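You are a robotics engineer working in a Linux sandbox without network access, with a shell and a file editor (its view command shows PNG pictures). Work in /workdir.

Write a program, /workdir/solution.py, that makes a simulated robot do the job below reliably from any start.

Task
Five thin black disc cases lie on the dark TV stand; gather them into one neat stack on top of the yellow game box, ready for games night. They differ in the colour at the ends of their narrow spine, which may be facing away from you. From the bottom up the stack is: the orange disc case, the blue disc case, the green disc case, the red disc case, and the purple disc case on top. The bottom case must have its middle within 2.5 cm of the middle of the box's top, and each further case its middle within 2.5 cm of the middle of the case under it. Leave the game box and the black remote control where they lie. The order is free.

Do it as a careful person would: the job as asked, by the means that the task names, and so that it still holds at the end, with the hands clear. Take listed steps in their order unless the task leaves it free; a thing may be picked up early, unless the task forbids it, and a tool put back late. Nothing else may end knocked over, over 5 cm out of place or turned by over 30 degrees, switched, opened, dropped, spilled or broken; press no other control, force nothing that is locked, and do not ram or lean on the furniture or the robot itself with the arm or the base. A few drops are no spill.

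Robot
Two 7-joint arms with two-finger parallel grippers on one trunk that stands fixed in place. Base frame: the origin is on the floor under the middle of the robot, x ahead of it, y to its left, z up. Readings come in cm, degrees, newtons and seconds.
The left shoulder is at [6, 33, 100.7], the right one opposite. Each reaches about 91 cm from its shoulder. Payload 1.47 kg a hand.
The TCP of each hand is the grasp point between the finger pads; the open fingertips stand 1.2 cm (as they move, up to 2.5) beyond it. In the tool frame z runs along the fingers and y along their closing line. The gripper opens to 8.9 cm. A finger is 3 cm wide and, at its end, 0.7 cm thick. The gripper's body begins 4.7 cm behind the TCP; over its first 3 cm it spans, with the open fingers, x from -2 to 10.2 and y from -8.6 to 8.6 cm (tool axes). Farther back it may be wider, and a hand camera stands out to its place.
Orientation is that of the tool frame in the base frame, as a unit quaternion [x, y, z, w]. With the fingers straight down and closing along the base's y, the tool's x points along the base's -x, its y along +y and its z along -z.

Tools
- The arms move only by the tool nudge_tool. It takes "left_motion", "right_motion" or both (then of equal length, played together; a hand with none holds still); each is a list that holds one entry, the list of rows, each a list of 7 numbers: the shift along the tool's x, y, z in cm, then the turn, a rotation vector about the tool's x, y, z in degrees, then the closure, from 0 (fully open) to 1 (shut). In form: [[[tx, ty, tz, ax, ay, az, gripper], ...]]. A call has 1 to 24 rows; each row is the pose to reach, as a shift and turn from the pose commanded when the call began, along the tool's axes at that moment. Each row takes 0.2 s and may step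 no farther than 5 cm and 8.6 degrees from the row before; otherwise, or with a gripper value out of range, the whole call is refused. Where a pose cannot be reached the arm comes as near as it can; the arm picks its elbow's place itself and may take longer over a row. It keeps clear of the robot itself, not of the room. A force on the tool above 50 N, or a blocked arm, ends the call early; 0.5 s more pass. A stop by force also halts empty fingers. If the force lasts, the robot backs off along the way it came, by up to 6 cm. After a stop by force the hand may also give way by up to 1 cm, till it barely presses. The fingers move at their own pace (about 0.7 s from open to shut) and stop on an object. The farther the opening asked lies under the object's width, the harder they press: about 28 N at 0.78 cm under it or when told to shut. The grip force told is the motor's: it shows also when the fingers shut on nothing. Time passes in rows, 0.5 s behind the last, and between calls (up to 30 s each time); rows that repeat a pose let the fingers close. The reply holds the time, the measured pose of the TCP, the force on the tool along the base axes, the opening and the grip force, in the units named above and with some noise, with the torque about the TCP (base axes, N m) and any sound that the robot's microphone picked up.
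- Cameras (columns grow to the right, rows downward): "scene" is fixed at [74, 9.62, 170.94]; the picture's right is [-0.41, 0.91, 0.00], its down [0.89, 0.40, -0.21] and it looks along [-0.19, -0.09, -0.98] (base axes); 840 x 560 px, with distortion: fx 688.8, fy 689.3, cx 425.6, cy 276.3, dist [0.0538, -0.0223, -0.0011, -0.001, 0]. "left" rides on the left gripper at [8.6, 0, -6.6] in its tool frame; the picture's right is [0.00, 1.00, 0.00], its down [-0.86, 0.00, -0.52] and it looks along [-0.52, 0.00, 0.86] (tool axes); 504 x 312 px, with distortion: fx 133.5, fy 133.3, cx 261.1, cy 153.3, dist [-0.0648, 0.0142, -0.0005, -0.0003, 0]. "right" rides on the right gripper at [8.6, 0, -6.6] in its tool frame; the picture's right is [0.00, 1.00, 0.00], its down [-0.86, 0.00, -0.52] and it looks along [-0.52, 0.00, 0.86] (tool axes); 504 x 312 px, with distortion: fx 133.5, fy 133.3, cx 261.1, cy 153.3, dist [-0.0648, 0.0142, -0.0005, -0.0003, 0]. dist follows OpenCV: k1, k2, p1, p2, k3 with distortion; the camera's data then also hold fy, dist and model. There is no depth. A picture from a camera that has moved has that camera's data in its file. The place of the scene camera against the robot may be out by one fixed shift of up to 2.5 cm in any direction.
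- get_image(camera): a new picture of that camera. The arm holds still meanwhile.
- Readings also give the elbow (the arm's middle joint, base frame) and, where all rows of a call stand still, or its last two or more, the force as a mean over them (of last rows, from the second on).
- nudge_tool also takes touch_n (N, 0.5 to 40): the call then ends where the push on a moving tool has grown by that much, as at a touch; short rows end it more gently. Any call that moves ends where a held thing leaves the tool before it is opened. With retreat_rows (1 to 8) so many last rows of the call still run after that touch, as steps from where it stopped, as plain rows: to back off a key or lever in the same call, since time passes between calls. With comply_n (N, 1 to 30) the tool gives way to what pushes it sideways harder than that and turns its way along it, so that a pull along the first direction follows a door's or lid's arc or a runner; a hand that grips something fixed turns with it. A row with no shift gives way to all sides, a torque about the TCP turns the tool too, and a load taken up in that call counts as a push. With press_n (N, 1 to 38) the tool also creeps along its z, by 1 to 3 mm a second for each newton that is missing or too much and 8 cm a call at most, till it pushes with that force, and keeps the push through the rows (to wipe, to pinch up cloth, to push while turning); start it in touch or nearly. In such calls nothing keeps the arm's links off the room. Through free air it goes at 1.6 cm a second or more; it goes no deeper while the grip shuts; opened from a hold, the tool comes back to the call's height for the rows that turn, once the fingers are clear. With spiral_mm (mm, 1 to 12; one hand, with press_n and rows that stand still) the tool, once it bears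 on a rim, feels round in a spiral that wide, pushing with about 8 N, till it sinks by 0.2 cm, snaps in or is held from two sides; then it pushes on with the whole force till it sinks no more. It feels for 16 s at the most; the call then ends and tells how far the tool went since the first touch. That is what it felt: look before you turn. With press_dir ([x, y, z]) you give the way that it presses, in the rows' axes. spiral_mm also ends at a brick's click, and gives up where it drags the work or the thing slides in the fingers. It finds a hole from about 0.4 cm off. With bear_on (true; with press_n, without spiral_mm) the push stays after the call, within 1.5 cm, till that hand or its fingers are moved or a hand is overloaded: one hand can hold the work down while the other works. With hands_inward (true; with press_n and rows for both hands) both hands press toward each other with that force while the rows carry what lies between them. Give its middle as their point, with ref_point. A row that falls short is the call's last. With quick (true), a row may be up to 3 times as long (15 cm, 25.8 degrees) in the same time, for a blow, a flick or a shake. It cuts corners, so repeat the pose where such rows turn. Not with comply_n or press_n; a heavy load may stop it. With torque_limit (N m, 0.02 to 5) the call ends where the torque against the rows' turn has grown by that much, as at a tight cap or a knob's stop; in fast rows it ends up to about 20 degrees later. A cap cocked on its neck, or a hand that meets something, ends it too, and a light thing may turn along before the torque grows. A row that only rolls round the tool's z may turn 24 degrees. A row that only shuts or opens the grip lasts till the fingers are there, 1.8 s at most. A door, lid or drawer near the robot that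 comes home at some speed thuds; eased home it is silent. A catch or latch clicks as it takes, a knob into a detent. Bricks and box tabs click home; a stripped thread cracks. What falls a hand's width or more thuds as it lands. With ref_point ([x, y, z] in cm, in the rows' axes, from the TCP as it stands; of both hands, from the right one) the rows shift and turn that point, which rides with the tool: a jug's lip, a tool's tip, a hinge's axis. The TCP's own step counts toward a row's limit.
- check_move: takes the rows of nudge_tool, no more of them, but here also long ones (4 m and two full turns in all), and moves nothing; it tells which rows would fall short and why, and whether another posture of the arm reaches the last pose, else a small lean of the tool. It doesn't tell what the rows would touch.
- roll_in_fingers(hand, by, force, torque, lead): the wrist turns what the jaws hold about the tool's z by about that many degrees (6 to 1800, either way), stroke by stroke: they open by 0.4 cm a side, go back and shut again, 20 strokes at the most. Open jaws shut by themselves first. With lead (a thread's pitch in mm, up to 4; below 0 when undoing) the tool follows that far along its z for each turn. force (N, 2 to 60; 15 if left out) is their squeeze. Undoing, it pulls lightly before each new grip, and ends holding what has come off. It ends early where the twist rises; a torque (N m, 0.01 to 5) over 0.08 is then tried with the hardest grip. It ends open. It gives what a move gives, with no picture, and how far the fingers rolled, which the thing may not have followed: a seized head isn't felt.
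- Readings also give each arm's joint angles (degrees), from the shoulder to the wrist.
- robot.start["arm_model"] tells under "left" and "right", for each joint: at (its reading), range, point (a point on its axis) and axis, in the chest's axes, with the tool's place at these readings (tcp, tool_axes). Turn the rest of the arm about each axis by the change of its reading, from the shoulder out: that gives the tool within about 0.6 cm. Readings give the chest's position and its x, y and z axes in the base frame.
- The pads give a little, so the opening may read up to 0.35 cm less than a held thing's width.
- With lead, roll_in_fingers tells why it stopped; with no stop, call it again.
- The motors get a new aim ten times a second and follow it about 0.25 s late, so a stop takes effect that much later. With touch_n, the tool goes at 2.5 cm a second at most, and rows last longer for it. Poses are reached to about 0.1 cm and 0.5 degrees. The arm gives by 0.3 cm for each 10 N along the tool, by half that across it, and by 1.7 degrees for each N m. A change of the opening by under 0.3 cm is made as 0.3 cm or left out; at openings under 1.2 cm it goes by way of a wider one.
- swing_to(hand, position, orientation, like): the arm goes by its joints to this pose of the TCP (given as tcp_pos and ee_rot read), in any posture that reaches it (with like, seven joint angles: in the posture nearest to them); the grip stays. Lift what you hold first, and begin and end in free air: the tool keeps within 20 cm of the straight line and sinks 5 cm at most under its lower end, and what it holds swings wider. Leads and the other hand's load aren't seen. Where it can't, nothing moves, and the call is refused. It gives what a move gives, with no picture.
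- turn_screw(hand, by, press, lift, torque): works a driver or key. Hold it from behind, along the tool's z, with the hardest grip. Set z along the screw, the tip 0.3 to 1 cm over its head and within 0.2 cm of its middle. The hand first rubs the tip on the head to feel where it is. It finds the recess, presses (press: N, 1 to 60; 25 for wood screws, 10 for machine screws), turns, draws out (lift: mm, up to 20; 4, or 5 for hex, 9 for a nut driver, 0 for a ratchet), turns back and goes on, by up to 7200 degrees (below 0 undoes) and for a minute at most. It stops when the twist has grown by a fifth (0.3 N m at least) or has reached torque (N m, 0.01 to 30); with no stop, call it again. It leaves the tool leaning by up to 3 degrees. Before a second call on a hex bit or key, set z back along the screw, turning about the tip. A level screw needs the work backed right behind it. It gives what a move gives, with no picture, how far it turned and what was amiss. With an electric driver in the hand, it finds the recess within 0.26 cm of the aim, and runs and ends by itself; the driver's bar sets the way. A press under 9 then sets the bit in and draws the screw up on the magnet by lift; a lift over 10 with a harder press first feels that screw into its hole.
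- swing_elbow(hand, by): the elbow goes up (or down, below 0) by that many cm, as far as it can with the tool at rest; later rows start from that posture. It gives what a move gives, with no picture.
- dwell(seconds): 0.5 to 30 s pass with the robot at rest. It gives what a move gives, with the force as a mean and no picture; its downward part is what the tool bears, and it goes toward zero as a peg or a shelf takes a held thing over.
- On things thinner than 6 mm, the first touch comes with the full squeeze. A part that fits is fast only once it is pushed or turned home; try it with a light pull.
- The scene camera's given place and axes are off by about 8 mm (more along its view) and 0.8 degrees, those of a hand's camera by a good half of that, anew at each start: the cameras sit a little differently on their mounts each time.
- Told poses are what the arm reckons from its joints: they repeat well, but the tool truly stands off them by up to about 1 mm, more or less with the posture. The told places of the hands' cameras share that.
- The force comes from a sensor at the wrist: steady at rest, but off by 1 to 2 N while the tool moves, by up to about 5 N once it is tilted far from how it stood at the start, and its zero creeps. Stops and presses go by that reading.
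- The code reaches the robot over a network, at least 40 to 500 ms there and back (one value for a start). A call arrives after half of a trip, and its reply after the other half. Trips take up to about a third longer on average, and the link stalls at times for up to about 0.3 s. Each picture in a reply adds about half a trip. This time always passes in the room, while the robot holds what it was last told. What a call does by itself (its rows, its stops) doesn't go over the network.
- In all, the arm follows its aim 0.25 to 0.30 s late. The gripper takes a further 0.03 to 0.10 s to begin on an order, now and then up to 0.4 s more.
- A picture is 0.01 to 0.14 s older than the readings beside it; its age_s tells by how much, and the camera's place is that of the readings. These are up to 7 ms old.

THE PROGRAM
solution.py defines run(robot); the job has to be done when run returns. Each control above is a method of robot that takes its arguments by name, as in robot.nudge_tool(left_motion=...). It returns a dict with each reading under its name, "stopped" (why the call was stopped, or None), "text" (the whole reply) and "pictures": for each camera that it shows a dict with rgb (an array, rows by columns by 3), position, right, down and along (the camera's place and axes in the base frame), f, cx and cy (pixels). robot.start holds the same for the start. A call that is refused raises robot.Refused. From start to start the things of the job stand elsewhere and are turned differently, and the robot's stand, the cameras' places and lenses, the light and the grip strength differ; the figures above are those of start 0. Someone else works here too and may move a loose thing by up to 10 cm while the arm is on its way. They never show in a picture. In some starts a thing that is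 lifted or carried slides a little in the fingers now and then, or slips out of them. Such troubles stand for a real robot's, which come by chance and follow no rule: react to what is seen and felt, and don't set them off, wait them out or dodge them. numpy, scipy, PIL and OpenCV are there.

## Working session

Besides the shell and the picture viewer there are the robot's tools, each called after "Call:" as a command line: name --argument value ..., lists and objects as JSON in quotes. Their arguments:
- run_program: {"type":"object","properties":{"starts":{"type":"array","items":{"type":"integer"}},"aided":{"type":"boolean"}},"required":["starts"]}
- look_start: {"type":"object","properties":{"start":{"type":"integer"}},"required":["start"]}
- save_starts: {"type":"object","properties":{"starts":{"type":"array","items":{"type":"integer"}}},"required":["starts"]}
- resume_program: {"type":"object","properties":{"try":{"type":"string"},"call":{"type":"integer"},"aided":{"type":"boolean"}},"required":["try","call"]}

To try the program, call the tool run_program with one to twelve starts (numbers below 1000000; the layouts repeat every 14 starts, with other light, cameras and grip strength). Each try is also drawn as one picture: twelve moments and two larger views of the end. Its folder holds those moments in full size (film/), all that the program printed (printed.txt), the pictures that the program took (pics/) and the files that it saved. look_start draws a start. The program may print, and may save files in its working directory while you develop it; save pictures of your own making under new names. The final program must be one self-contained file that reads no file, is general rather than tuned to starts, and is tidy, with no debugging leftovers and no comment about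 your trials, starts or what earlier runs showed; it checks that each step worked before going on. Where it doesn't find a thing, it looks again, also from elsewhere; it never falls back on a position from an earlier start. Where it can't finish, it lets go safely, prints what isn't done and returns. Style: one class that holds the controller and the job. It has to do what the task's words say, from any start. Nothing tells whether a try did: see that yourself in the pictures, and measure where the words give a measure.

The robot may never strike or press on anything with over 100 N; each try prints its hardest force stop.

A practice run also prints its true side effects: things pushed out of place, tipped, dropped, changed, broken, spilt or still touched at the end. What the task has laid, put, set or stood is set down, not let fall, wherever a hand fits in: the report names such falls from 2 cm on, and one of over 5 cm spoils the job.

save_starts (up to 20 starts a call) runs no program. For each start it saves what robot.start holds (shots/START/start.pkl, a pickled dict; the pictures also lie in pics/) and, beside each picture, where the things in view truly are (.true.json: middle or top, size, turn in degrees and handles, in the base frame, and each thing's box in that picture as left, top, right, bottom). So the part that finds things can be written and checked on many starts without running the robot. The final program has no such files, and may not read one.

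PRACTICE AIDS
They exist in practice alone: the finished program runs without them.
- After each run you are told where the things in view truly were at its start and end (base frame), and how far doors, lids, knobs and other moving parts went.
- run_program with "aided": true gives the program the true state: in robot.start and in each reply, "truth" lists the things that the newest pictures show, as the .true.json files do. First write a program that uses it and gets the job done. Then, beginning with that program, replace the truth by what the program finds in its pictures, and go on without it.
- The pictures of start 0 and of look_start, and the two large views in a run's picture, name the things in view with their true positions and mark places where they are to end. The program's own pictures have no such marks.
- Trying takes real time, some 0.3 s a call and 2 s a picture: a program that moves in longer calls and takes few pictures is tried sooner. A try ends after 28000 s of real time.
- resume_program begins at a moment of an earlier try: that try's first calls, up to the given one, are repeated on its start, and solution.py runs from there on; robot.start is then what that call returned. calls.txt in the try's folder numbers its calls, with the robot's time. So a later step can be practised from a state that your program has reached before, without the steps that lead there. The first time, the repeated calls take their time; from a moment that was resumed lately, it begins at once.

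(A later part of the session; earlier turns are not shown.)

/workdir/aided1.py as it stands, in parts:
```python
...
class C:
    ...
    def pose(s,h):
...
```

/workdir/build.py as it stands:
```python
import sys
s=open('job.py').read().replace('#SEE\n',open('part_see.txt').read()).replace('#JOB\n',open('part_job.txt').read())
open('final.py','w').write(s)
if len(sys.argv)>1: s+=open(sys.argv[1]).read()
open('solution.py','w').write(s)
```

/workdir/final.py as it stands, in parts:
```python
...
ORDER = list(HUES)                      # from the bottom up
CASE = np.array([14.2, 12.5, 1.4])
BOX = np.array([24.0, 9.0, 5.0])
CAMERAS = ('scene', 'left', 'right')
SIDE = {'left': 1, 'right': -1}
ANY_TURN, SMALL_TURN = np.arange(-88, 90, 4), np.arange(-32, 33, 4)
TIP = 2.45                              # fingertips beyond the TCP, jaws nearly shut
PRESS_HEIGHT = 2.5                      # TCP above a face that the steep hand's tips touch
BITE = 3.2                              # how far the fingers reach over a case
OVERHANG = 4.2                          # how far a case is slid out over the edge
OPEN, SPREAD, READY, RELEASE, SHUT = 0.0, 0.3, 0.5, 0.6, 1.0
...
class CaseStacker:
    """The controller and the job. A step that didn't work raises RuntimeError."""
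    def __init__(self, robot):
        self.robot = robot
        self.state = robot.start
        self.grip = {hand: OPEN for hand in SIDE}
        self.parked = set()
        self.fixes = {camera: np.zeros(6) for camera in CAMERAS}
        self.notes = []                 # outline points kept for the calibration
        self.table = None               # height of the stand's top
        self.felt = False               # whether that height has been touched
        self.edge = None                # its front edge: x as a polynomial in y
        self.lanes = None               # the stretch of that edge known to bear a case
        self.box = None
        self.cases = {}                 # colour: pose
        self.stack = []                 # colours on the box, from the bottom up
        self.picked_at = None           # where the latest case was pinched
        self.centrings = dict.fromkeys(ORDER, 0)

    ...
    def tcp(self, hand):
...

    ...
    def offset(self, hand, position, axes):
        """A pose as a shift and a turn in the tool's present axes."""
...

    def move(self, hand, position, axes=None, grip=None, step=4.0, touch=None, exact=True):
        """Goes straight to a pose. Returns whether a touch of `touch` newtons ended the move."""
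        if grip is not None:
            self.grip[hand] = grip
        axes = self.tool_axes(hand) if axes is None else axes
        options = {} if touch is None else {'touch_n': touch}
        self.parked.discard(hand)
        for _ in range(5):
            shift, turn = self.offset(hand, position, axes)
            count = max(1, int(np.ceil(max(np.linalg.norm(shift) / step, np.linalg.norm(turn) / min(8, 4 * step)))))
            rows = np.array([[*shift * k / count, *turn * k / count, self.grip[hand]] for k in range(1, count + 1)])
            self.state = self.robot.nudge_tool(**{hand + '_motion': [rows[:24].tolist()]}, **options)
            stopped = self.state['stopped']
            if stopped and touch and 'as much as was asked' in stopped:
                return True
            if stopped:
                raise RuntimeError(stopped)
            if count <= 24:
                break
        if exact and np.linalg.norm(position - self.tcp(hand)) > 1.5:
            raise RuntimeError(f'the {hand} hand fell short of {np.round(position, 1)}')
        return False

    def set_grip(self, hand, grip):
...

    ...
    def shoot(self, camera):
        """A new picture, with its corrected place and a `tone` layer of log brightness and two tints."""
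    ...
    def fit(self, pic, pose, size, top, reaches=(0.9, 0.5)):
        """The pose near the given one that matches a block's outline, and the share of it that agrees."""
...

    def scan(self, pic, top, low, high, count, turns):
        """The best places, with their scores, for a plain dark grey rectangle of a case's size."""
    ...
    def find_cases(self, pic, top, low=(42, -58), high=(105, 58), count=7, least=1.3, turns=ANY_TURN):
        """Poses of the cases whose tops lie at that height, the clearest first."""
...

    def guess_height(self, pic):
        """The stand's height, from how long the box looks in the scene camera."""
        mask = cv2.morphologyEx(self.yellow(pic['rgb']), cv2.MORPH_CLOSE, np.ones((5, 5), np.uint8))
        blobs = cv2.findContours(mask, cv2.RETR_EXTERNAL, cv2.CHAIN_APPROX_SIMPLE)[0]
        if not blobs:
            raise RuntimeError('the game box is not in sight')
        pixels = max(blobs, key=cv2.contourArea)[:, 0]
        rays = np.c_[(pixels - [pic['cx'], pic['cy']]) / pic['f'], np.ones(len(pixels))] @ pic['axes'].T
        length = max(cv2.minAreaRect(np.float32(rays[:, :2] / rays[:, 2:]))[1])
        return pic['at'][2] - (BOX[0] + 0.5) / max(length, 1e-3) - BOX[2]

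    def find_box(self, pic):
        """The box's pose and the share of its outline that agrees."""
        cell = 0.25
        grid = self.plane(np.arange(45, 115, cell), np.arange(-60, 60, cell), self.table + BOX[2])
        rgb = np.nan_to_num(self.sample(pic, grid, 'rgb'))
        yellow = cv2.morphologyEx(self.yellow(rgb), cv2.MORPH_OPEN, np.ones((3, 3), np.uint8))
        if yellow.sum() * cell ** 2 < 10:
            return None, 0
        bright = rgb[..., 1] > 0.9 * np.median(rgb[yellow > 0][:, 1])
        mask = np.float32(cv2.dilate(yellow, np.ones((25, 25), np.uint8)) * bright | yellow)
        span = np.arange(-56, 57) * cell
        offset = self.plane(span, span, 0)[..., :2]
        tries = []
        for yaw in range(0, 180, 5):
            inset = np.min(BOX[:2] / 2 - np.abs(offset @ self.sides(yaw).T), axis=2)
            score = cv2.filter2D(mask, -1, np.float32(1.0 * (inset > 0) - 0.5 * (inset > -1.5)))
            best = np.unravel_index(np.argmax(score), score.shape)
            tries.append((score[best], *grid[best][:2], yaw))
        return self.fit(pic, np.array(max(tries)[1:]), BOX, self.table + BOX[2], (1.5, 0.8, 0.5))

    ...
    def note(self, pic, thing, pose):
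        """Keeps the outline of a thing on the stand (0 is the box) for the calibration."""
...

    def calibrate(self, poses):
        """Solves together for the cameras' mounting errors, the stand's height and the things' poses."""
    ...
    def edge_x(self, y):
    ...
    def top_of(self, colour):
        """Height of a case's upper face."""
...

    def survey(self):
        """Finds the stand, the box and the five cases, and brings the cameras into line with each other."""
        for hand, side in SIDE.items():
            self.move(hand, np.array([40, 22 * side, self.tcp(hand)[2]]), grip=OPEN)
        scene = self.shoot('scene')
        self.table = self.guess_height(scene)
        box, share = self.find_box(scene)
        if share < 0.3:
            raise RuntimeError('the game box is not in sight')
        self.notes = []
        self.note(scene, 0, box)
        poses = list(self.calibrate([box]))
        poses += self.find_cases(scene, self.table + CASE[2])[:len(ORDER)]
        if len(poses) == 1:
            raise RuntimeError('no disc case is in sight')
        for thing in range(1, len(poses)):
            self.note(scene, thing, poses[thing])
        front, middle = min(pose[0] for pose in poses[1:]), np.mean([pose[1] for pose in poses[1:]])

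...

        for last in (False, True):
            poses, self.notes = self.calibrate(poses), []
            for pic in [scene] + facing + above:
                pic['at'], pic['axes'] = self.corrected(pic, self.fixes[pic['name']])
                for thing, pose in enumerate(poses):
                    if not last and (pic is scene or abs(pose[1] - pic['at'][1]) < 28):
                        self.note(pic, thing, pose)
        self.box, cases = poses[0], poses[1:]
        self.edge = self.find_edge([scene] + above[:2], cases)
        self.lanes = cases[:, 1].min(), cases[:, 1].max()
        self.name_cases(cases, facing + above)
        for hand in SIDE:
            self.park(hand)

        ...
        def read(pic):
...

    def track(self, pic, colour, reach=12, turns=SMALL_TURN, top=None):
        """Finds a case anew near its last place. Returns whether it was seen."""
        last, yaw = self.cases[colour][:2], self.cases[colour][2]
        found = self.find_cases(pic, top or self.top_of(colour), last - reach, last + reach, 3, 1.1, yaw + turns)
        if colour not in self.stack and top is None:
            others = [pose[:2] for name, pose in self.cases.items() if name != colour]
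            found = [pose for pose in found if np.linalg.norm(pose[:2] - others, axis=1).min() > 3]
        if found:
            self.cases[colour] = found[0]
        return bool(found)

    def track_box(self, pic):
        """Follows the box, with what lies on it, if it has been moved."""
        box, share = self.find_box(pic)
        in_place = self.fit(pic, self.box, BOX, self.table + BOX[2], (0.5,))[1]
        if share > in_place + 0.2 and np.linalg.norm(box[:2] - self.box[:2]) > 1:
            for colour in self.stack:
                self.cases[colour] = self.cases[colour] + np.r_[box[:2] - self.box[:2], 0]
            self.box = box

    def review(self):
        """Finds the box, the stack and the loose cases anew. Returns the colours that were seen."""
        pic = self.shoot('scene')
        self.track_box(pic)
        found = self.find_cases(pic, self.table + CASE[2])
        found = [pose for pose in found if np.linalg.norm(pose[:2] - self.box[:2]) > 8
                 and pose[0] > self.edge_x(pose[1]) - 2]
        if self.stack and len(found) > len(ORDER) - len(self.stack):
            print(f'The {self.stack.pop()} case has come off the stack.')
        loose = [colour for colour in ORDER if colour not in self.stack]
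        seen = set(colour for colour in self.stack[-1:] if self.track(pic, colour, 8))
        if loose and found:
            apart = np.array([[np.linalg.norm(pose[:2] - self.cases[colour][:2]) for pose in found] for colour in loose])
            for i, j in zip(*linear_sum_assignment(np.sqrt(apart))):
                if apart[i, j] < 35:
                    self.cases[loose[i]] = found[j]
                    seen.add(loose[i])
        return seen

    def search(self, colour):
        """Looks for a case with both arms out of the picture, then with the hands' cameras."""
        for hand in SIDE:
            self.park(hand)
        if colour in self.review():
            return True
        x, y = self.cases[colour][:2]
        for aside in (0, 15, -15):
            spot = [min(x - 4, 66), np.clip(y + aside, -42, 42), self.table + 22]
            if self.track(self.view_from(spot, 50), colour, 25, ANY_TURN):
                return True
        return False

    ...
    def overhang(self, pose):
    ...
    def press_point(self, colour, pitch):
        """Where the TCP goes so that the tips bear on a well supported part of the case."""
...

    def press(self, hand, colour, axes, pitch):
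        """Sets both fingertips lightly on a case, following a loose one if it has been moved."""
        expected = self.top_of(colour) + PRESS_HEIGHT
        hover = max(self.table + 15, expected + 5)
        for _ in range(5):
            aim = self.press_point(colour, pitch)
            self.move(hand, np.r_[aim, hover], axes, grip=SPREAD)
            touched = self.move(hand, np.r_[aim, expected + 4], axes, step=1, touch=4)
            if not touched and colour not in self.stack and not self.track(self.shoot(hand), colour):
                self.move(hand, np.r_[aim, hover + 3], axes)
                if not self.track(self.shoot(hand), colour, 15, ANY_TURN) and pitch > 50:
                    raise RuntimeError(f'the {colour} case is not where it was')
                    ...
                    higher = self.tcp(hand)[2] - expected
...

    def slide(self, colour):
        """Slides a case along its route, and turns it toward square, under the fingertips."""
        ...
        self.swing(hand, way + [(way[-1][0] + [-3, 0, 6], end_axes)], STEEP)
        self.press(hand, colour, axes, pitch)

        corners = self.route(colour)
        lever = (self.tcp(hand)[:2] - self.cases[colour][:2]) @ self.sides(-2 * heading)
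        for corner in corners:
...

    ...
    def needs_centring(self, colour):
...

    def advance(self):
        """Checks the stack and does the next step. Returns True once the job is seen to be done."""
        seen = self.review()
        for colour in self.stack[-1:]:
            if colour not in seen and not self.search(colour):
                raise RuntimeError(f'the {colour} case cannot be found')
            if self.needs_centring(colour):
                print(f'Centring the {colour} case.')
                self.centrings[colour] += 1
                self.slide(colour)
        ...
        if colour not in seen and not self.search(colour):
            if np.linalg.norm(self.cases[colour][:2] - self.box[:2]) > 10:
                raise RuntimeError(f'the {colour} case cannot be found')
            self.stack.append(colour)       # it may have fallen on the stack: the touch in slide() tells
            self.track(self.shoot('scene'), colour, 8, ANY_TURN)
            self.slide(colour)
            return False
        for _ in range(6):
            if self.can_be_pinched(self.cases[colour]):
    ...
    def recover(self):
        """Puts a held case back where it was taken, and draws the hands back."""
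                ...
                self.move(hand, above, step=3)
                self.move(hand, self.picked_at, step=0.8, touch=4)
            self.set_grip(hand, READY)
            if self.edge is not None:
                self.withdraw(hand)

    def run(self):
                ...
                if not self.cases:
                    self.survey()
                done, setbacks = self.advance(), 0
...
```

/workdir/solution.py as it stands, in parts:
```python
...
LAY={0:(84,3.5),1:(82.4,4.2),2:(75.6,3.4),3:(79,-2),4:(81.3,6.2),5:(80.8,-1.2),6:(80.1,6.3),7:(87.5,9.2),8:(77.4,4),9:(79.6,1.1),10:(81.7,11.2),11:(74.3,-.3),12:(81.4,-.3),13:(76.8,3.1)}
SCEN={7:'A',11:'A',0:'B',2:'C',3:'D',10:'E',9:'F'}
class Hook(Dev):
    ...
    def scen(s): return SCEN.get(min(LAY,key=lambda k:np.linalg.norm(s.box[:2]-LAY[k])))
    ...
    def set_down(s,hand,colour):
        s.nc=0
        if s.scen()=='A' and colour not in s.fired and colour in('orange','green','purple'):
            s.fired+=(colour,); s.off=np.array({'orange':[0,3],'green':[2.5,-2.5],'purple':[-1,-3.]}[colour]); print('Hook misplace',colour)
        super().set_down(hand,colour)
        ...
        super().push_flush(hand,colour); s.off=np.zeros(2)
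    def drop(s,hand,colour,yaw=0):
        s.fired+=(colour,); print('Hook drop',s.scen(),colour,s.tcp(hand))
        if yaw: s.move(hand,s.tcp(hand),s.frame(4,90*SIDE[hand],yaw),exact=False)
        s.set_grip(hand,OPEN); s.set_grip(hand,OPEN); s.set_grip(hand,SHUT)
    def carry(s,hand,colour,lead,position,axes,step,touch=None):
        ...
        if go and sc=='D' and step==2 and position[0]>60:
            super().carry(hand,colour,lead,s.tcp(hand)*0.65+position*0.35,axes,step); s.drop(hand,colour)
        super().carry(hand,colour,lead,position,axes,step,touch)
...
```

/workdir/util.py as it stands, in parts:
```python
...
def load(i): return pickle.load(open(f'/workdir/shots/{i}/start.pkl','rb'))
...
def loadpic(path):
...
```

View /workdir/v/a.png

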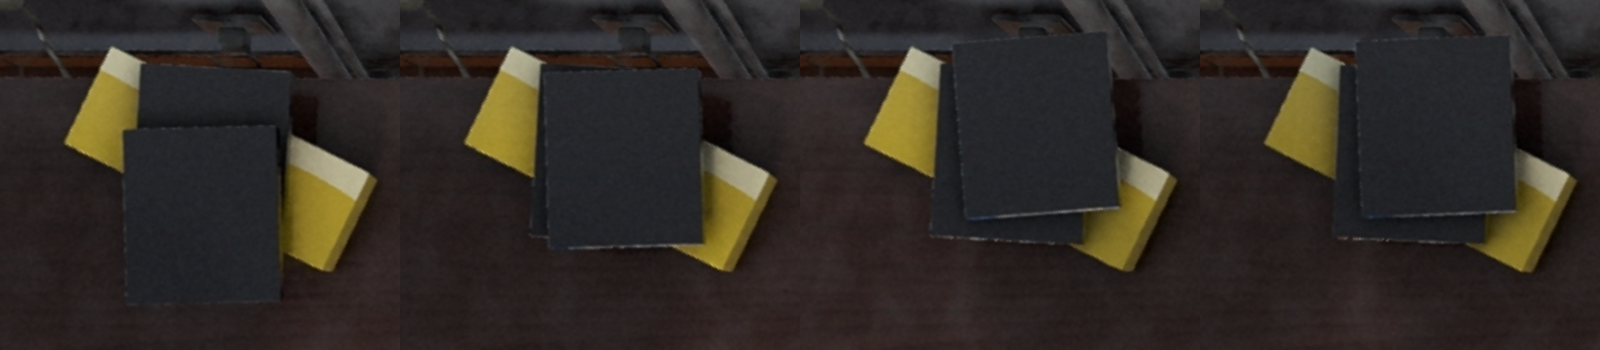

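```bash
cd /workdir && cat > ed.py <<'E'
def rep(f, a, b):
    s=open(f).read(); assert s.count(a)==1, (f, a, s.count(a)); open(f,'w').write(s.replace(a,b))
def between(f, a, b, new):
    s=open(f).read(); i=s.index(a); j=s.index(b,i) if b else len(s); open(f,'w').write(s[:i]+new+s[j:])
J,P,V='job.py','part_job.txt','part_see.txt'
E
python3 - <<'E'
from ed import *
between(V,"    def guess_height","    def find_box",'''    def guess_height(self, pic):
        """The stand's height at which the box's outline in the scene camera has its true size."""
        heights = np.arange(44, 90, 2.0)
        shares = [self.find_box(pic, height)[1] for height in heights]
        return heights[np.argmax(gaussian_filter1d(shares, 1))]

''')
rep(V,"def find_box(self, pic):","def find_box(self, pic, table):")
rep(V,"np.arange(-60, 60, cell), self.table + BOX[2])","np.arange(-60, 60, cell), table + BOX[2])")
rep(V,"BOX, self.table + BOX[2], (1.5, 0.8, 0.5))","BOX, table + BOX[2], (1.5, 0.8, 0.5))")
rep(P,"box, share = self.find_box(scene)","box, share = self.find_box(scene, self.table)")
rep(P,"box, share = self.find_box(pic)","box, share = self.find_box(pic, self.table)")
E
python3 build.py && cat > t6.py <<'E'
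from util import *; import glob,sys,time,os
from final import *
from multiprocessing import Pool
np.set_printoptions(precision=2,suppress=True,linewidth=200)
cv2.setNumThreads(1)
class R:
    start=load(0)
    def get_image(s,camera): return {'pictures':{camera:loadpic(s.f)}}
def go(f):
    r=R(); r.f=f; S=CaseStacker(r); t=time.time(); p=S.shoot('scene')
    S.table=h=S.guess_height(p); box,sh=S.find_box(p,h); t=time.time()-t
    S.note(p,0,box); S.calibrate([box])
    sc=[round(s+S.fit(p,g,CASE,S.table+1.4)[1],1) for g,s in S.scan(p,S.table+1.4,(42,-58),(105,58),6,ANY_TURN)]
    return '%s %.0f %.2f %.1f %s'%(f.split('/')[1][-8:],h,sh,S.table,' '.join('%.1f'%v for v in sc)), t
fs=sorted(glob.glob('shots/10??/pics/000_scene.png'))+sorted(glob.glob('runs/01[013]_*/pics/003_scene.png'))
with Pool(os.cpu_count()) as P: o=P.map(go,fs)
for i in range(0,len(o),3): print(' | '.join(x[0] for x in o[i:i+3]))
print(max(x[1] for x in o), os.cpu_count())
E
OMP_NUM_THREADS=1 python3 t6.py
```

```text
1000 66 1.00 67.2 2.1 2.1 2.0 1.7 1.5 0.7 | 1001 68 1.00 67.3 2.0 1.9 2.0 1.9 1.9 0.8 | 1002 66 0.97 65.4 2.1 2.1 2.1 2.1 2.0 0.7
1003 66 1.00 66.2 2.1 2.0 2.1 2.0 1.8 0.8 | 1004 66 1.00 66.6 2.1 2.0 2.0 2.1 2.0 0.9 | 1005 66 1.00 66.5 2.1 2.1 2.1 2.1 1.2 0.7
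1006 66 1.00 66.7 2.1 2.0 2.1 2.1 1.9 0.6 | 1007 68 1.00 66.9 2.1 2.0 2.0 2.1 1.6 0.8 | 1008 68 1.00 67.8 2.1 2.0 1.9 1.8 1.9 0.4
1009 68 1.00 67.5 2.1 2.1 1.8 1.5 1.1 0.8 | 1010 66 1.00 65.8 2.1 2.1 2.1 2.1 2.1 0.4 | 1011 68 0.97 67.8 1.8 1.9 1.8 1.9 1.9 0.8
1012 68 1.00 67.3 2.0 2.1 2.1 2.1 2.0 0.8 | 1013 68 1.00 67.7 2.0 2.1 2.1 2.1 2.1 0.7 | 1014 68 0.97 66.9 2.1 2.1 2.0 1.7 1.6 0.8
1015 70 1.00 68.9 2.1 1.8 2.0 1.6 1.1 0.8 | 1016 66 1.00 66.7 2.1 2.1 2.0 2.0 1.6 1.1 | 1017 68 1.00 67.5 2.2 2.0 2.1 2.0 2.0 0.8
1018 66 1.00 66.6 2.1 2.0 2.1 2.0 1.7 0.6 | 1019 66 0.92 66.9 2.0 2.0 2.0 1.4 0.8 0.8 | 1020 68 1.00 68.3 2.1 2.0 2.0 2.0 1.9 0.8
1021 66 1.00 65.7 2.0 2.0 2.0 1.6 1.1 0.6 | 1022 70 1.00 69.0 2.0 2.1 2.1 1.9 2.0 0.6 | 1023 68 1.00 68.0 2.1 1.9 1.9 2.1 1.9 0.7
1024 66 1.00 65.5 2.0 2.0 2.0 1.9 1.1 1.0 | 1025 68 1.00 68.7 1.9 2.1 2.1 2.1 1.8 0.7 | 1026 66 1.00 66.5 2.0 1.9 1.9 1.9 1.9 0.8
1027 66 0.97 66.3 2.1 1.9 2.0 1.9 2.1 0.8 | 1028 68 1.00 67.4 2.1 2.0 2.1 2.1 2.0 0.7 | 1029 66 1.00 66.1 2.0 2.1 2.0 2.0 2.0 0.7
1030 66 1.00 66.8 2.1 2.0 2.0 2.0 1.8 1.1 | 1031 66 1.00 66.5 1.9 2.1 2.1 2.1 2.0 0.8 | 1032 68 0.97 66.8 2.0 2.0 2.0 2.0 2.0 0.6
1033 68 0.75 66.0 2.1 2.1 2.0 1.6 1.3 1.0 | 1034 66 1.00 65.4 2.1 2.1 2.1 1.6 1.5 0.9 | 1035 66 1.00 66.6 2.1 2.1 2.0 2.1 1.5 0.7
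1036 68 1.00 67.3 2.1 2.1 2.1 2.1 2.0 1.0 | 1037 68 1.00 67.2 2.1 2.0 1.9 2.1 2.0 0.7 | 1038 66 1.00 66.2 2.1 1.9 1.6 1.6 1.5 0.7
1039 68 1.00 67.2 2.1 2.1 2.1 2.1 2.1 0.7 | _start28 66 1.00 66.5 2.1 2.1 2.0 2.0 1.8 0.7 | _start30 68 0.75 66.0 2.0 2.0 2.0 1.1 1.1 1.2
_start32 66 1.00 65.3 2.1 2.0 2.0 1.9 1.8 0.7 | _start37 68 1.00 68.0 2.1 1.9 2.1 1.9 1.9 0.8 | _start43 66 1.00 66.8 2.1 1.9 1.9 2.0 2.0 0.7
_start45 66 1.00 66.5 2.1 1.9 2.1 2.0 1.9 0.6 | _start47 68 1.00 68.7 2.1 2.0 2.0 2.0 2.0 1.0 | _start48 68 1.00 67.8 2.1 1.9 2.1 2.1 2.0 0.8
_start49 68 1.00 67.0 2.0 1.9 1.9 2.0 1.9 0.6 | _start50 68 1.00 68.2 2.1 2.1 2.0 2.0 2.1 0.7 | _start52 66 1.00 66.3 2.1 1.9 1.8 2.0 2.0 1.1
_start53 68 1.00 67.9 2.1 2.1 2.1 2.1 2.1 0.8 | _start54 68 1.00 67.4 2.1 2.0 2.0 2.0 1.9 0.9 | _start55 66 1.00 66.2 2.1 2.0 2.1 2.0 2.0 0.8
_start11 68 1.00 67.6 2.1 2.0 1.9 2.0 2.0 0.5 | _start14 68 1.00 68.0 2.0 2.1 2.1 2.1 2.0 1.0 | _start16 66 1.00 66.8 2.1 2.0 1.9 2.1 1.9 0.6
_start23 66 1.00 67.2 2.0 2.0 2.0 2.0 1.7 0.8 | _start24 68 0.89 68.1 2.1 2.0 2.1 2.0 1.8 0.6 | 3_start3 68 1.00 67.3 2.1 2.1 2.1 2.1 2.1 1.0
_start43 66 1.00 66.8 2.1 1.9 1.9 2.0 2.0 0.7 | _start48 68 1.00 67.8 2.1 1.9 2.1 2.1 2.0 0.9 | _start49 68 1.00 67.0 2.0 1.9 1.9 2.0 1.9 0.6
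6.931225538253784 2
```

```bash
cd /workdir && python3 - <<'E'
from ed import *
rep(J,'''        for _ in range(5):
            shift, turn = self.offset(hand, position, axes)
''','''        ahead, force = position - self.tcp(hand), np.array(self.state[hand + '_force'])
        for _ in range(5):
            shift, turn = self.offset(hand, position, axes)
''')
rep(J,'''        if exact and np.linalg.norm(position - self.tcp(hand)) > 1.5:
''','''        if touch and (force - self.state[hand + '_force']) @ ahead > touch * np.linalg.norm(ahead):
            return True
        if exact and np.linalg.norm(position - self.tcp(hand)) > 1.5:
''')
rep(J,"Returns whether a touch of `touch` newtons ended the move.","Returns whether it ended in a touch of `touch` newtons.")

rep(P,'''    def survey(self):
        """Finds the stand, the box and the five cases, and brings the cameras into line with each other."""
        for hand, side in SIDE.items():
            self.move(hand, np.array([40, 22 * side, self.tcp(hand)[2]]), grip=OPEN)
        scene = self.shoot('scene')
        self.table = self.guess_height(scene)
        box, share = self.find_box(scene, self.table)
        if share < 0.3:
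            raise RuntimeError('the game box is not in sight')
        self.notes = []
''','''    def survey(self, attempt):
        """Finds the stand, the box and the five cases, and brings the cameras into line with each other."""
        for hand, side in SIDE.items():
            self.move(hand, np.array([40, (22 + 15 * (attempt % 2)) * side, self.tcp(hand)[2]]), grip=OPEN, exact=False)
        self.fixes, self.notes = {camera: np.zeros(6) for camera in CAMERAS}, []
        scene = self.shoot('scene')
        table = self.guess_height(scene)
        box, share = self.find_box(scene, table)
        if share < 0.6:
            raise RuntimeError('the game box is not in sight')
        self.table = table
''')
rep(J,"self.fixes = {camera: np.zeros(6) for camera in CAMERAS}","self.fixes = {}                 # camera: shift and turn on its mount")
rep(P,"self.survey()","self.survey(setbacks)")
rep(P,'''        self.box, cases = poses[0], poses[1:]
''','''        self.box, cases = poses[0], poses[1:]
        for pic in above[:2]:
            if max(self.fit(pic, pose, CASE, self.table + CASE[2], (0.5,))[1] for pose in cases) < 0.6:
                raise RuntimeError('the cameras do not agree')
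''')
between(P,"        if colour not in self.stack and top is None:","        if found:",'''        if colour not in self.stack and top is None:
            others = [pose[:2] for name, pose in self.cases.items() if name != colour]
            found = [pose for pose in found if self.lies_loose(pose) and np.linalg.norm(pose[:2] - others, axis=1).min() > 3]
''')
rep(P,"    def track(self, pic,",'''    def lies_loose(self, pose):
        return np.linalg.norm(pose[:2] - self.box[:2]) > 8 and pose[0] > self.edge_x(pose[1]) - 2

    def track(self, pic,''')
between(P,"    def review","    def search",'''    def review(self):
        """Finds the box, the stack and the loose cases anew. Returns the colours seen and how many lie loose."""
        pic = self.shoot('scene')
        self.track_box(pic)
        seen = set(colour for colour in self.stack[-1:] if self.track(pic, colour, 8))
        found = [pose for pose in self.find_cases(pic, self.table + CASE[2]) if self.lies_loose(pose)]
        loose = ORDER[len(self.stack):]
        if loose and found:
            apart = [[np.linalg.norm(pose[:2] - self.cases[colour][:2]) for pose in found] for colour in loose]
            for i, j in zip(*linear_sum_assignment(np.sqrt(apart))):
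                self.cases[loose[i]] = found[j]
                seen.add(loose[i])
        return seen, len(found)

''')
rep(P,"if colour in self.review():","if colour in self.review()[0]:")
between(P,"    def press(self","    def slide",'''    def feel(self, hand, aim, lowest):
        """Goes down at that place until the fingertips bear lightly. Returns whether they do."""
        touched = self.move(hand, np.r_[aim, lowest], step=0.3, touch=3)
        if touched:
            self.move(hand, self.tcp(hand) - [0, 0, 0.2])
        return touched

    def recount(self, hand):
        """Takes the number of stacked cases from the height at which the fingertips bear on the stack."""
        count = round((self.tcp(hand)[2] - PRESS_HEIGHT - self.table - BOX[2]) / CASE[2])
        if count != len(self.stack):
            self.stack = ORDER[:max(count, 0)]
            raise RuntimeError(f'the stack is felt to hold {count} cases')

    def press(self, hand, colour, axes, pitch):
        """Sets both fingertips lightly on a case, following a loose one if it has been moved."""
        expected = self.top_of(colour) + PRESS_HEIGHT
        hover = max(self.table + 15, expected + 5)
        for _ in range(5):
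            aim = self.press_point(colour, pitch)
            self.move(hand, np.r_[aim, hover], axes, grip=SPREAD)
            touched = self.move(hand, np.r_[aim, expected + 4], axes, step=1, touch=4)
            if colour in self.stack:
                self.feel(hand, aim, expected - 3.5)
                return self.recount(hand)
            if not touched and not self.track(self.shoot(hand), colour):
                self.move(hand, np.r_[aim, hover + 3], axes)
                if not self.track(self.shoot(hand), colour, 15, ANY_TURN) and pitch > 50:
                    raise RuntimeError(f'the {colour} case is not where it was')
            if np.linalg.norm(self.press_point(colour, pitch) - aim) < 1 and self.feel(hand, aim, expected - 0.8):
                higher = self.tcp(hand)[2] - expected
                if not self.felt and pitch > 50 and abs(higher) < 0.75:
                    self.table, self.felt = self.table + higher, True
                return None
            self.move(hand, np.r_[aim, hover], axes)
        raise RuntimeError(f'the fingertips found no hold on the {colour} case')

    def lay_flat(self, hand, colour):
        """Draws a case that leans on something toward the edge, bit by bit, till it lies flat."""
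        flat = self.top_of(colour) + PRESS_HEIGHT
        for _ in range(12):
            if self.tcp(hand)[2] < flat + 0.75 or self.overhang(self.cases[colour]) > OVERHANG - 1:
                break
            self.move(hand, self.tcp(hand) - [1, 0, 0])
            self.cases[colour] = self.cases[colour] - [1, 0, 0]
            self.feel(hand, self.tcp(hand)[:2], flat - 0.8)

''')
rep(P,'''        self.press(hand, colour, axes, pitch)

''','''        self.press(hand, colour, axes, pitch)
        self.lay_flat(hand, colour)

''')
rep(P,'''        seen = self.review()
        for colour in self.stack[-1:]:
            if colour not in seen and not self.search(colour):
                raise RuntimeError(f'the {colour} case cannot be found')
            if self.needs_centring(colour):
                print(f'Centring the {colour} case.')
''','''        seen, loose = self.review()
        for colour in self.stack[-1:]:
            if colour not in seen and not self.search(colour):
                raise RuntimeError(f'the {colour} case cannot be found')
            in_doubt = loose + len(self.stack) > len(ORDER) and not self.centrings[colour]
            if in_doubt or self.needs_centring(colour):
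                print(f'Feeling for the {colour} case and centring it.')
''')
rep(P,'''            if np.linalg.norm(self.cases[colour][:2] - self.box[:2]) > 10:
                raise RuntimeError(f'the {colour} case cannot be found')
            self.stack.append(colour)       # it may have fallen on the stack: the touch in slide() tells
            self.track(self.shoot('scene'), colour, 8, ANY_TURN)
            self.slide(colour)
            return False
''','''            self.try_stack_for(colour)
            return False
''')
rep(P,"    def advance(self):",'''    def try_stack_for(self, colour):
        """Centres a lost case that may have fallen short onto the stack; the touch tells if it has."""
        if np.linalg.norm(self.cases[colour][:2] - self.box[:2]) > 15:
            raise RuntimeError(f'the {colour} case cannot be found')
        goal = self.goal(len(self.stack))
        self.stack.append(colour)
        self.cases[colour] = np.r_[goal - [5.5, 0], 0]
        if not self.track(self.shoot('scene'), colour, 4):
            self.cases[colour] = np.r_[goal, 0]
        self.slide(colour)

    def advance(self):''')
rep(P,'''                self.move(hand, self.picked_at, step=0.8, touch=4)
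''','''                self.move(hand, self.picked_at, step=0.8, touch=4)
                self.cases[ORDER[len(self.stack)]] = np.r_[self.picked_at[:2] + [CASE[0] / 2 - BITE + TIP, 0], 0]
''')
for f in ('dev.txt','hook.txt'): rep(f,"'Cen',","'Fee',")
rep('hook.txt',"""        s.nc=0
        if s.scen()""","""        s.nc=0; s.off=np.zeros(2)
        if s.scen()""")
rep('hook.txt',"    def drop(s","""    def recover(s):
        s.off=np.zeros(2); super().recover()
    def drop(s""")
rep('hook.txt',"s.set_grip(hand,OPEN); s.set_grip(hand,OPEN); s.set_grip(hand,SHUT)","s.set_grip(hand,0.3); s.move(hand,s.tcp(hand)-[6,0,0],step=5); s.set_grip(hand,SHUT)")
rep('hook.txt',"s.tcp(hand)*0.65+position*0.35,axes,step); s.drop(hand,colour)","s.tcp(hand)*0.6+position*0.4,axes,step); s.drop(hand,colour); raise RuntimeError('slipped')")
rep('hook.txt',"'green':[2.5,-2.5]","'green':[-1,-3]")
rep('hook.txt',"SCEN={7:'A',11:'A',0:'B',2:'C',3:'D',10:'E',9:'F'}","SCEN={7:'A',11:'A',0:'D',2:'C',3:'D',10:'C',9:'D',4:'C'}")
E
python3 build.py hook.txt && python3 -c "import solution"
```

```text
(no output)
```

Call:
run_program --starts '[49,11,14,16,3,24,23]' --aided true

```text
start 49: the program ran to its end; ended at 38 s after 19 calls; force stops 0; side effects: none; picture: runs/016_start49/film.png
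truly, at the start (base frame, cm): disc case middle [58.0, 6.7, 68.3], turned 90.0 degrees; board game box middle [87.5, 9.2, 70.1], turned 63.0 degrees; disc case middle [58.0, 25.7, 68.3], turned 90.0 degrees; disc case middle [58.0, -12.3, 68.3], turned 90.0 degrees; disc case middle [58.0, -30.3, 68.3], turned -90.0 degrees; disc case middle [58.0, 43.7, 68.3], turned 90.0 degrees; remote control middle [82.0, -20.0, 68.5], turned -90.0 degrees
truly, at the end (base frame, cm): disc case middle [58.0, 6.7, 68.3], turned 90.0 degrees; board game box middle [87.5, 9.2, 70.1], turned 63.0 degrees; disc case middle [58.0, 25.7, 68.3], turned 90.0 degrees; disc case middle [58.0, -12.3, 68.3], turned 90.0 degrees; disc case middle [58.0, -30.3, 68.3], turned -90.0 degrees; disc case middle [58.0, 43.7, 68.3], turned 90.0 degrees; remote control middle [82.0, -20.0, 68.5], turned -90.0 degrees
CRASH Traceback (most recent call last):

start 11: the program ran to its end; ended at 37 s after 19 calls; force stops 0; side effects: none; picture: runs/016_start11/film.png
truly, at the start (base frame, cm): disc case middle [58.0, -3.3, 68.3], turned 90.0 degrees; board game box middle [74.3, -0.3, 70.1], turned -93.0 degrees; disc case middle [58.0, 15.7, 68.3], turned 90.0 degrees; disc case middle [58.0, -22.3, 68.3], turned 90.0 degrees; disc case middle [58.0, -40.3, 68.3], turned -90.0 degrees; disc case middle [58.0, 33.7, 68.3], turned 90.0 degrees; remote control middle [82.0, -30.0, 68.5], turned -90.0 degrees
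truly, at the end (base frame, cm): disc case middle [58.0, -3.3, 68.3], turned 90.0 degrees; board game box middle [74.3, -0.3, 70.1], turned -93.0 degrees; disc case middle [58.0, 15.7, 68.3], turned 90.0 degrees; disc case middle [58.0, -22.3, 68.3], turned 90.0 degrees; disc case middle [58.0, -40.3, 68.3], turned -90.0 degrees; disc case middle [58.0, 33.7, 68.3], turned 90.0 degrees; remote control middle [82.0, -30.0, 68.5], turned -90.0 degrees
CRASH Traceback (most recent call last):

start 14: the program ran to its end; ended at 36 s after 19 calls; force stops 0; side effects: none; picture: runs/016_start14/film.png
truly, at the start (base frame, cm): disc case middle [63.0, 1.7, 68.3], turned 90.0 degrees; board game box middle [84.0, 3.5, 70.1], turned 117.0 degrees; disc case middle [63.0, 20.7, 68.3], turned 90.0 degrees; disc case middle [63.0, -17.3, 68.3], turned 90.0 degrees; disc case middle [63.0, -35.3, 68.3], turned -90.0 degrees; disc case middle [63.0, 38.7, 68.3], turned 90.0 degrees; remote control middle [87.0, -25.0, 68.5], turned -90.0 degrees
truly, at the end (base frame, cm): disc case middle [63.0, 1.7, 68.3], turned 90.0 degrees; board game box middle [84.0, 3.5, 70.1], turned 117.0 degrees; disc case middle [63.0, 20.7, 68.3], turned 90.0 degrees; disc case middle [63.0, -17.3, 68.3], turned 90.0 degrees; disc case middle [63.0, -35.3, 68.3], turned -90.0 degrees; disc case middle [63.0, 38.7, 68.3], turned 90.0 degrees
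CRASH Traceback (most recent call last):

start 16: the program ran to its end; ended at 32 s after 19 calls; force stops 0; side effects: none; picture: runs/016_start16/film.png
truly, at the start (base frame, cm): disc case middle [58.0, 1.7, 68.3], turned 90.0 degrees; board game box middle [75.6, 3.4, 70.1], turned 68.0 degrees; disc case middle [58.0, 20.7, 68.3], turned 90.0 degrees; disc case middle [58.0, -17.3, 68.3], turned 90.0 degrees; disc case middle [58.0, -35.3, 68.3], turned -90.0 degrees; disc case middle [58.0, 38.7, 68.3], turned 90.0 degrees
truly, at the end (base frame, cm): disc case middle [58.0, 1.7, 68.3], turned 90.0 degrees; board game box middle [75.6, 3.4, 70.1], turned 68.0 degrees; disc case middle [58.0, 20.7, 68.3], turned 90.0 degrees; disc case middle [58.0, -17.3, 68.3], turned 90.0 degrees; disc case middle [58.0, -35.3, 68.3], turned -90.0 degrees; disc case middle [58.0, 38.7, 68.3], turned 90.0 degrees; remote control middle [82.0, -25.0, 68.5], turned -90.0 degrees
CRASH Traceback (most recent call last):

start 3: the program ran to its end; ended at 35 s after 19 calls; force stops 0; side effects: none; picture: runs/016_start3/film.png
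truly, at the start (base frame, cm): disc case middle [58.0, -3.2, 68.3], turned 90.0 degrees; board game box middle [79.0, -2.0, 70.1], turned 142.0 degrees; disc case middle [58.0, 15.8, 68.3], turned 90.0 degrees; disc case middle [58.0, -22.2, 68.3], turned 90.0 degrees; disc case middle [58.0, -40.3, 68.3], turned -90.0 degrees; disc case middle [58.0, 33.8, 68.3], turned 90.0 degrees; remote control middle [82.0, -30.0, 68.5], turned -90.0 degrees
truly, at the end (base frame, cm): disc case middle [58.0, -3.2, 68.3], turned 90.0 degrees; board game box middle [79.0, -2.0, 70.1], turned 142.0 degrees; disc case middle [58.0, 15.8, 68.3], turned 90.0 degrees; disc case middle [58.0, -22.2, 68.3], turned 90.0 degrees; disc case middle [58.0, -40.3, 68.3], turned -90.0 degrees; disc case middle [58.0, 33.8, 68.3], turned 90.0 degrees; remote control middle [82.0, -30.0, 68.5], turned -90.0 degrees
CRASH Traceback (most recent call last):

start 24: the program ran to its end; ended at 38 s after 19 calls; force stops 0; side effects: none; picture: runs/016_start24/film.png
truly, at the start (base frame, cm): disc case middle [63.0, 6.7, 68.3], turned 90.0 degrees; board game box middle [81.7, 11.2, 70.1], turned 74.0 degrees; disc case middle [63.0, 25.7, 68.3], turned 90.0 degrees; disc case middle [63.0, -12.3, 68.3], turned 90.0 degrees; disc case middle [63.0, -30.3, 68.3], turned -90.0 degrees; disc case middle [63.0, 43.7, 68.3], turned 90.0 degrees; remote control middle [87.0, -20.0, 68.5], turned -90.0 degrees
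truly, at the end (base frame, cm): disc case middle [63.0, 6.7, 68.3], turned 90.0 degrees; board game box middle [81.7, 11.2, 70.1], turned 74.0 degrees; disc case middle [63.0, 25.7, 68.3], turned 90.0 degrees; disc case middle [63.0, -12.3, 68.3], turned 90.0 degrees; disc case middle [63.0, -30.3, 68.3], turned -90.0 degrees; disc case middle [63.0, 43.7, 68.3], turned 90.0 degrees
CRASH Traceback (most recent call last):

start 23: the program ran to its end; ended at 38 s after 19 calls; force stops 0; side effects: none; picture: runs/016_start23/film.png
truly, at the start (base frame, cm): disc case middle [58.0, -3.3, 68.3], turned 90.0 degrees; board game box middle [79.6, 1.1, 70.1], turned -76.0 degrees; disc case middle [58.0, 15.7, 68.3], turned 90.0 degrees; disc case middle [58.0, -22.3, 68.3], turned 90.0 degrees; disc case middle [58.0, -40.3, 68.3], turned -90.0 degrees; disc case middle [58.0, 33.7, 68.3], turned 90.0 degrees
truly, at the end (base frame, cm): disc case middle [58.0, -3.3, 68.3], turned 90.0 degrees; board game box middle [79.6, 1.1, 70.1], turned -76.0 degrees; disc case middle [58.0, 15.7, 68.3], turned 90.0 degrees; disc case middle [58.0, -22.3, 68.3], turned 90.0 degrees; disc case middle [58.0, -40.3, 68.3], turned -90.0 degrees; disc case middle [58.0, 33.7, 68.3], turned 90.0 degrees; remote control middle [82.0, -30.0, 68.5], turned -90.0 degrees
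CRASH Traceback (most recent call last):
```

```bash
cd /workdir && tail -12 runs/016_start49/log.txt
```

```text
    ~~~~~~~~~~~^^^^^^^^^^
  File "solution.py", line 529, in survey
    if max(self.fit(pic, pose, CASE, self.table + CASE[2], (0.5,))[1] for pose in cases) < 0.6:
       ~~~^^^^^^^^^^^^^^^^^^^^^^^^^^^^^^^^^^^^^^^^^^^^^^^^^^^^^^^^^^^^^^^^^^^^^^^^^^^^^^
  File "solution.py", line 529, in <genexpr>
    if max(self.fit(pic, pose, CASE, self.table + CASE[2], (0.5,))[1] for pose in cases) < 0.6:
           ~~~~~~~~^^^^^^^^^^^^^^^^^^^^^^^^^^^^^^^^^^^^^^^^^^^^^^^
  File "solution.py", line 986, in fit
    if size is CASE: s.sc.append('%.2f+%.2f%s' % (s.q.pop(0), r[1], np.round(r[0], 1)))
                                                  ~~~~~~~^^^
IndexError: pop from empty list
```

```bash
cd /workdir && python3 - <<'E'
from ed import *
for f in ('dev.txt','hook.txt'): rep(f,"if size is CASE: s.sc.append(","if size is CASE and not s.q: print('    share', r[1])\n        elif size is CASE: s.sc.append(")
E
python3 build.py hook.txt && python3 -c "import solution"
```

```text
(no output)
```

Call:
run_program --starts '[49,11,14,16,3,24]' --aided true

```text
start 49: the program ran to its end; ended at 418 s after 263 calls; force stops 0; side effects: none; picture: runs/017_start49/film.png
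truly, at the start (base frame, cm): disc case middle [58.0, 6.7, 68.3], turned 90.0 degrees; board game box middle [87.5, 9.2, 70.1], turned 63.0 degrees; disc case middle [58.0, 25.7, 68.3], turned 90.0 degrees; disc case middle [58.0, -12.3, 68.3], turned 90.0 degrees; disc case middle [58.0, -30.3, 68.3], turned -90.0 degrees; disc case middle [58.0, 43.7, 68.3], turned 90.0 degrees; remote control middle [82.0, -20.0, 68.5], turned -90.0 degrees
truly, at the end (base frame, cm): disc case middle [87.5, 9.7, 73.3], turned 137.0 degrees; board game box middle [87.5, 9.2, 70.1], turned 63.0 degrees; disc case middle [88.0, 9.3, 74.7], turned -144.0 degrees; disc case middle [87.8, 9.3, 76.1], turned -126.0 degrees; disc case middle [88.0, 9.2, 77.5], turned -126.0 degrees; disc case middle [87.5, 9.1, 78.9], turned -126.0 degrees
truly, parts that move: router front aerial turns from 0 (shut) to 75 (open) degrees: 0 at the start, 0 to 0 on the way, 0 at the end; backup battery power button slides from 0 (shut) to 3 (open) mm: -0 at the start, -0 to -0 on the way, -0 at the end; backup battery test button slides from 0 (shut) to 3 (open) mm: -0 at the start, -0 to -0 on the way, -0 at the end
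Hook misplace orange
Feeling for the orange case and centring it.
Hook misplace green
Feeling for the green case and centring it.
Hook misplace purple
Feeling for the purple case and centring it.
Done: all five cases are stacked on the box.

start 11: the program ran to its end; ended at 455 s after 257 calls; force stops 0; side effects: none; picture: runs/017_start11/film.png
truly, at the start (base frame, cm): disc case middle [58.0, -3.3, 68.3], turned 90.0 degrees; board game box middle [74.3, -0.3, 70.1], turned -93.0 degrees; disc case middle [58.0, 15.7, 68.3], turned 90.0 degrees; disc case middle [58.0, -22.3, 68.3], turned 90.0 degrees; disc case middle [58.0, -40.3, 68.3], turned -90.0 degrees; disc case middle [58.0, 33.7, 68.3], turned 90.0 degrees; remote control middle [82.0, -30.0, 68.5], turned -90.0 degrees
truly, at the end (base frame, cm): disc case middle [74.5, -0.1, 73.3], turned 149.0 degrees; board game box middle [74.3, -0.3, 70.1], turned -93.0 degrees; disc case middle [74.5, 0.1, 74.7], turned 110.0 degrees; disc case middle [74.6, -0.5, 76.1], turned 98.0 degrees; disc case middle [74.4, -0.4, 77.5], turned 94.0 degrees; disc case middle [74.4, -0.4, 78.9], turned 94.0 degrees
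truly, parts that move: router front aerial turns from 0 (shut) to 75 (open) degrees: 0 at the start, 0 to 0 on the way, 0 at the end; router power button slides from 0 (shut) to 3 (open) mm: -0 at the start, -0 to -0 on the way, -0 at the end; router pairing button slides from 0 (shut) to 3 (open) mm: -0 at the start, -0 to -0 on the way, -0 at the end; backup battery power button slides from 0 (shut) to 3 (open) mm: -0 at the start, -0 to -0 on the way, -0 at the end; backup battery test button slides from 0 (shut) to 3 (open) mm: -0 at the start, -0 to -0 on the way, -0 at the end
Hook misplace orange
Feeling for the orange case and centring it.
Hook misplace green
Feeling for the green case and centring it.
Hook misplace purple
Feeling for the purple case and centring it.
Done: all five cases are stacked on the box.

start 14: the program ran to its end; ended at 474 s after 302 calls; force stops 0; side effects: none; picture: runs/017_start14/film.png
truly, at the start (base frame, cm): disc case middle [63.0, 1.7, 68.3], turned 90.0 degrees; board game box middle [84.0, 3.5, 70.1], turned 117.0 degrees; disc case middle [63.0, 20.7, 68.3], turned 90.0 degrees; disc case middle [63.0, -17.3, 68.3], turned 90.0 degrees; disc case middle [63.0, -35.3, 68.3], turned -90.0 degrees; disc case middle [63.0, 38.7, 68.3], turned 90.0 degrees; remote control middle [87.0, -25.0, 68.5], turned -90.0 degrees
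truly, at the end (base frame, cm): disc case middle [84.1, 3.6, 73.3], turned 31.0 degrees; board game box middle [84.0, 3.5, 70.1], turned 117.0 degrees; disc case middle [83.9, 3.7, 74.7], turned 35.0 degrees; disc case middle [83.9, 3.4, 76.1], turned 31.0 degrees; disc case middle [83.9, 3.5, 77.5], turned 11.0 degrees; disc case middle [83.8, 3.8, 78.9], turned 11.0 degrees
truly, parts that move: router front aerial turns from 0 (shut) to 75 (open) degrees: 0 at the start, 0 to 0 on the way, 0 at the end; router rear aerial turns from 0 (shut) to 75 (open) degrees: 0 at the start, 0 to 0 on the way, 0 at the end; backup battery power button slides from 0 (shut) to 3 (open) mm: -0 at the start, -0 to -0 on the way, -0 at the end; backup battery test button slides from 0 (shut) to 3 (open) mm: -0 at the start, -0 to -0 on the way, -0 at the end; router power button slides from 0 (shut) to 3 (open) mm: -0 at the start, -0 to -0 on the way, -0 at the end
Hook drop D blue [64.88  3.27 77.15]
Setback: slipped.
Hook drop D red [64.69  3.57 80.02]
Setback: slipped.
Done: all five cases are stacked on the box.

start 16: the program ran to its end; ended at 414 s after 263 calls; force stops 0; side effects: none; picture: runs/017_start16/film.png
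truly, at the start (base frame, cm): disc case middle [58.0, 1.7, 68.3], turned 90.0 degrees; board game box middle [75.6, 3.4, 70.1], turned 68.0 degrees; disc case middle [58.0, 20.7, 68.3], turned 90.0 degrees; disc case middle [58.0, -17.3, 68.3], turned 90.0 degrees; disc case middle [58.0, -35.3, 68.3], turned -90.0 degrees; disc case middle [58.0, 38.7, 68.3], turned 90.0 degrees
truly, at the end (base frame, cm): disc case middle [75.7, 3.0, 73.3], turned -138.0 degrees; board game box middle [75.6, 3.4, 70.1], turned 68.0 degrees; disc case middle [76.1, 3.0, 74.7], turned -91.0 degrees; disc case middle [75.9, 3.4, 76.1], turned -86.0 degrees; disc case middle [75.7, 3.3, 77.5], turned -83.0 degrees; disc case middle [75.2, 3.2, 78.9], turned -83.0 degrees
truly, parts that move: router front aerial turns from 0 (shut) to 75 (open) degrees: 0 at the start, 0 to 0 on the way, 0 at the end; backup battery power button slides from 0 (shut) to 3 (open) mm: -0 at the start, -0 to -0 on the way, -0 at the end; backup battery test button slides from 0 (shut) to 3 (open) mm: -0 at the start, -0 to -0 on the way, -0 at the end
Hook drop C blue [65.29  3.26 77.22]
Setback: the blue case slipped out of the fingers.
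Hook drop C red [65.09  3.37 79.93]
Setback: the red case slipped out of the fingers.
Done: all five cases are stacked on the box.

start 3: the program ran to its end; ended at 482 s after 297 calls; force stops 0; side effects: none; picture: runs/017_start3/film.png
truly, at the start (base frame, cm): disc case middle [58.0, -3.2, 68.3], turned 90.0 degrees; board game box middle [79.0, -2.0, 70.1], turned 142.0 degrees; disc case middle [58.0, 15.8, 68.3], turned 90.0 degrees; disc case middle [58.0, -22.2, 68.3], turned 90.0 degrees; disc case middle [58.0, -40.3, 68.3], turned -90.0 degrees; disc case middle [58.0, 33.8, 68.3], turned 90.0 degrees; remote control middle [82.0, -30.0, 68.5], turned -90.0 degrees
truly, at the end (base frame, cm): disc case middle [78.9, -2.1, 73.3], turned -116.0 degrees; board game box middle [79.0, -2.0, 70.1], turned 142.0 degrees; disc case middle [79.0, -2.2, 74.7], turned -116.0 degrees; disc case middle [79.1, -2.1, 76.1], turned -114.0 degrees; disc case middle [78.9, -2.2, 77.5], turned -113.0 degrees; disc case middle [78.9, -1.7, 78.9], turned -113.0 degrees
truly, parts that move: router front aerial turns from 0 (shut) to 75 (open) degrees: 0 at the start, 0 to 0 on the way, 0 at the end; router power button slides from 0 (shut) to 3 (open) mm: -0 at the start, -0 to -0 on the way, -0 at the end; router pairing button slides from 0 (shut) to 3 (open) mm: -0 at the start, -0 to -0 on the way, -0 at the end; router rear aerial turns from 0 (shut) to 75 (open) degrees: 0 at the start, 0 to 0 on the way, 0 at the end; backup battery power button slides from 0 (shut) to 3 (open) mm: -0 at the start, -0 to -0 on the way, -0 at the end; backup battery test button slides from 0 (shut) to 3 (open) mm: -0 at the start, -0 to -0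 on the way, -0 at the end
Hook drop D blue [59.79 -1.94 77.03]
Setback: slipped.
Hook drop D red [59.79 -1.99 79.82]
Setback: slipped.
Done: all five cases are stacked on the box.

start 24: the program ran to its end; ended at 438 s after 276 calls; force stops 0; side effects: none; picture: runs/017_start24/film.png
truly, at the start (base frame, cm): disc case middle [63.0, 6.7, 68.3], turned 90.0 degrees; board game box middle [81.7, 11.2, 70.1], turned 74.0 degrees; disc case middle [63.0, 25.7, 68.3], turned 90.0 degrees; disc case middle [63.0, -12.3, 68.3], turned 90.0 degrees; disc case middle [63.0, -30.3, 68.3], turned -90.0 degrees; disc case middle [63.0, 43.7, 68.3], turned 90.0 degrees; remote control middle [87.0, -20.0, 68.5], turned -90.0 degrees
truly, at the end (base frame, cm): disc case middle [81.9, 11.1, 73.3], turned 162.0 degrees; board game box middle [81.7, 11.2, 70.1], turned 74.0 degrees; disc case middle [81.9, 11.3, 74.7], turned 149.0 degrees; disc case middle [82.2, 11.1, 76.1], turned 132.0 degrees; disc case middle [82.0, 10.8, 77.5], turned 123.0 degrees; disc case middle [81.7, 11.1, 78.9], turned 123.0 degrees
truly, parts that move: router front aerial turns from 0 (shut) to 75 (open) degrees: 0 at the start, 0 to 0 on the way, 0 at the end; backup battery power button slides from 0 (shut) to 3 (open) mm: -0 at the start, -0 to -0 on the way, -0 at the end; backup battery test button slides from 0 (shut) to 3 (open) mm: -0 at the start, -0 to -0 on the way, -0 at the end
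Hook drop C blue [71.61 11.09 77.11]
Setback: the blue case slipped out of the fingers.
Hook drop C red [71.42 11.08 79.99]
Setback: the red case slipped out of the fingers.
Done: all five cases are stacked on the box.
```

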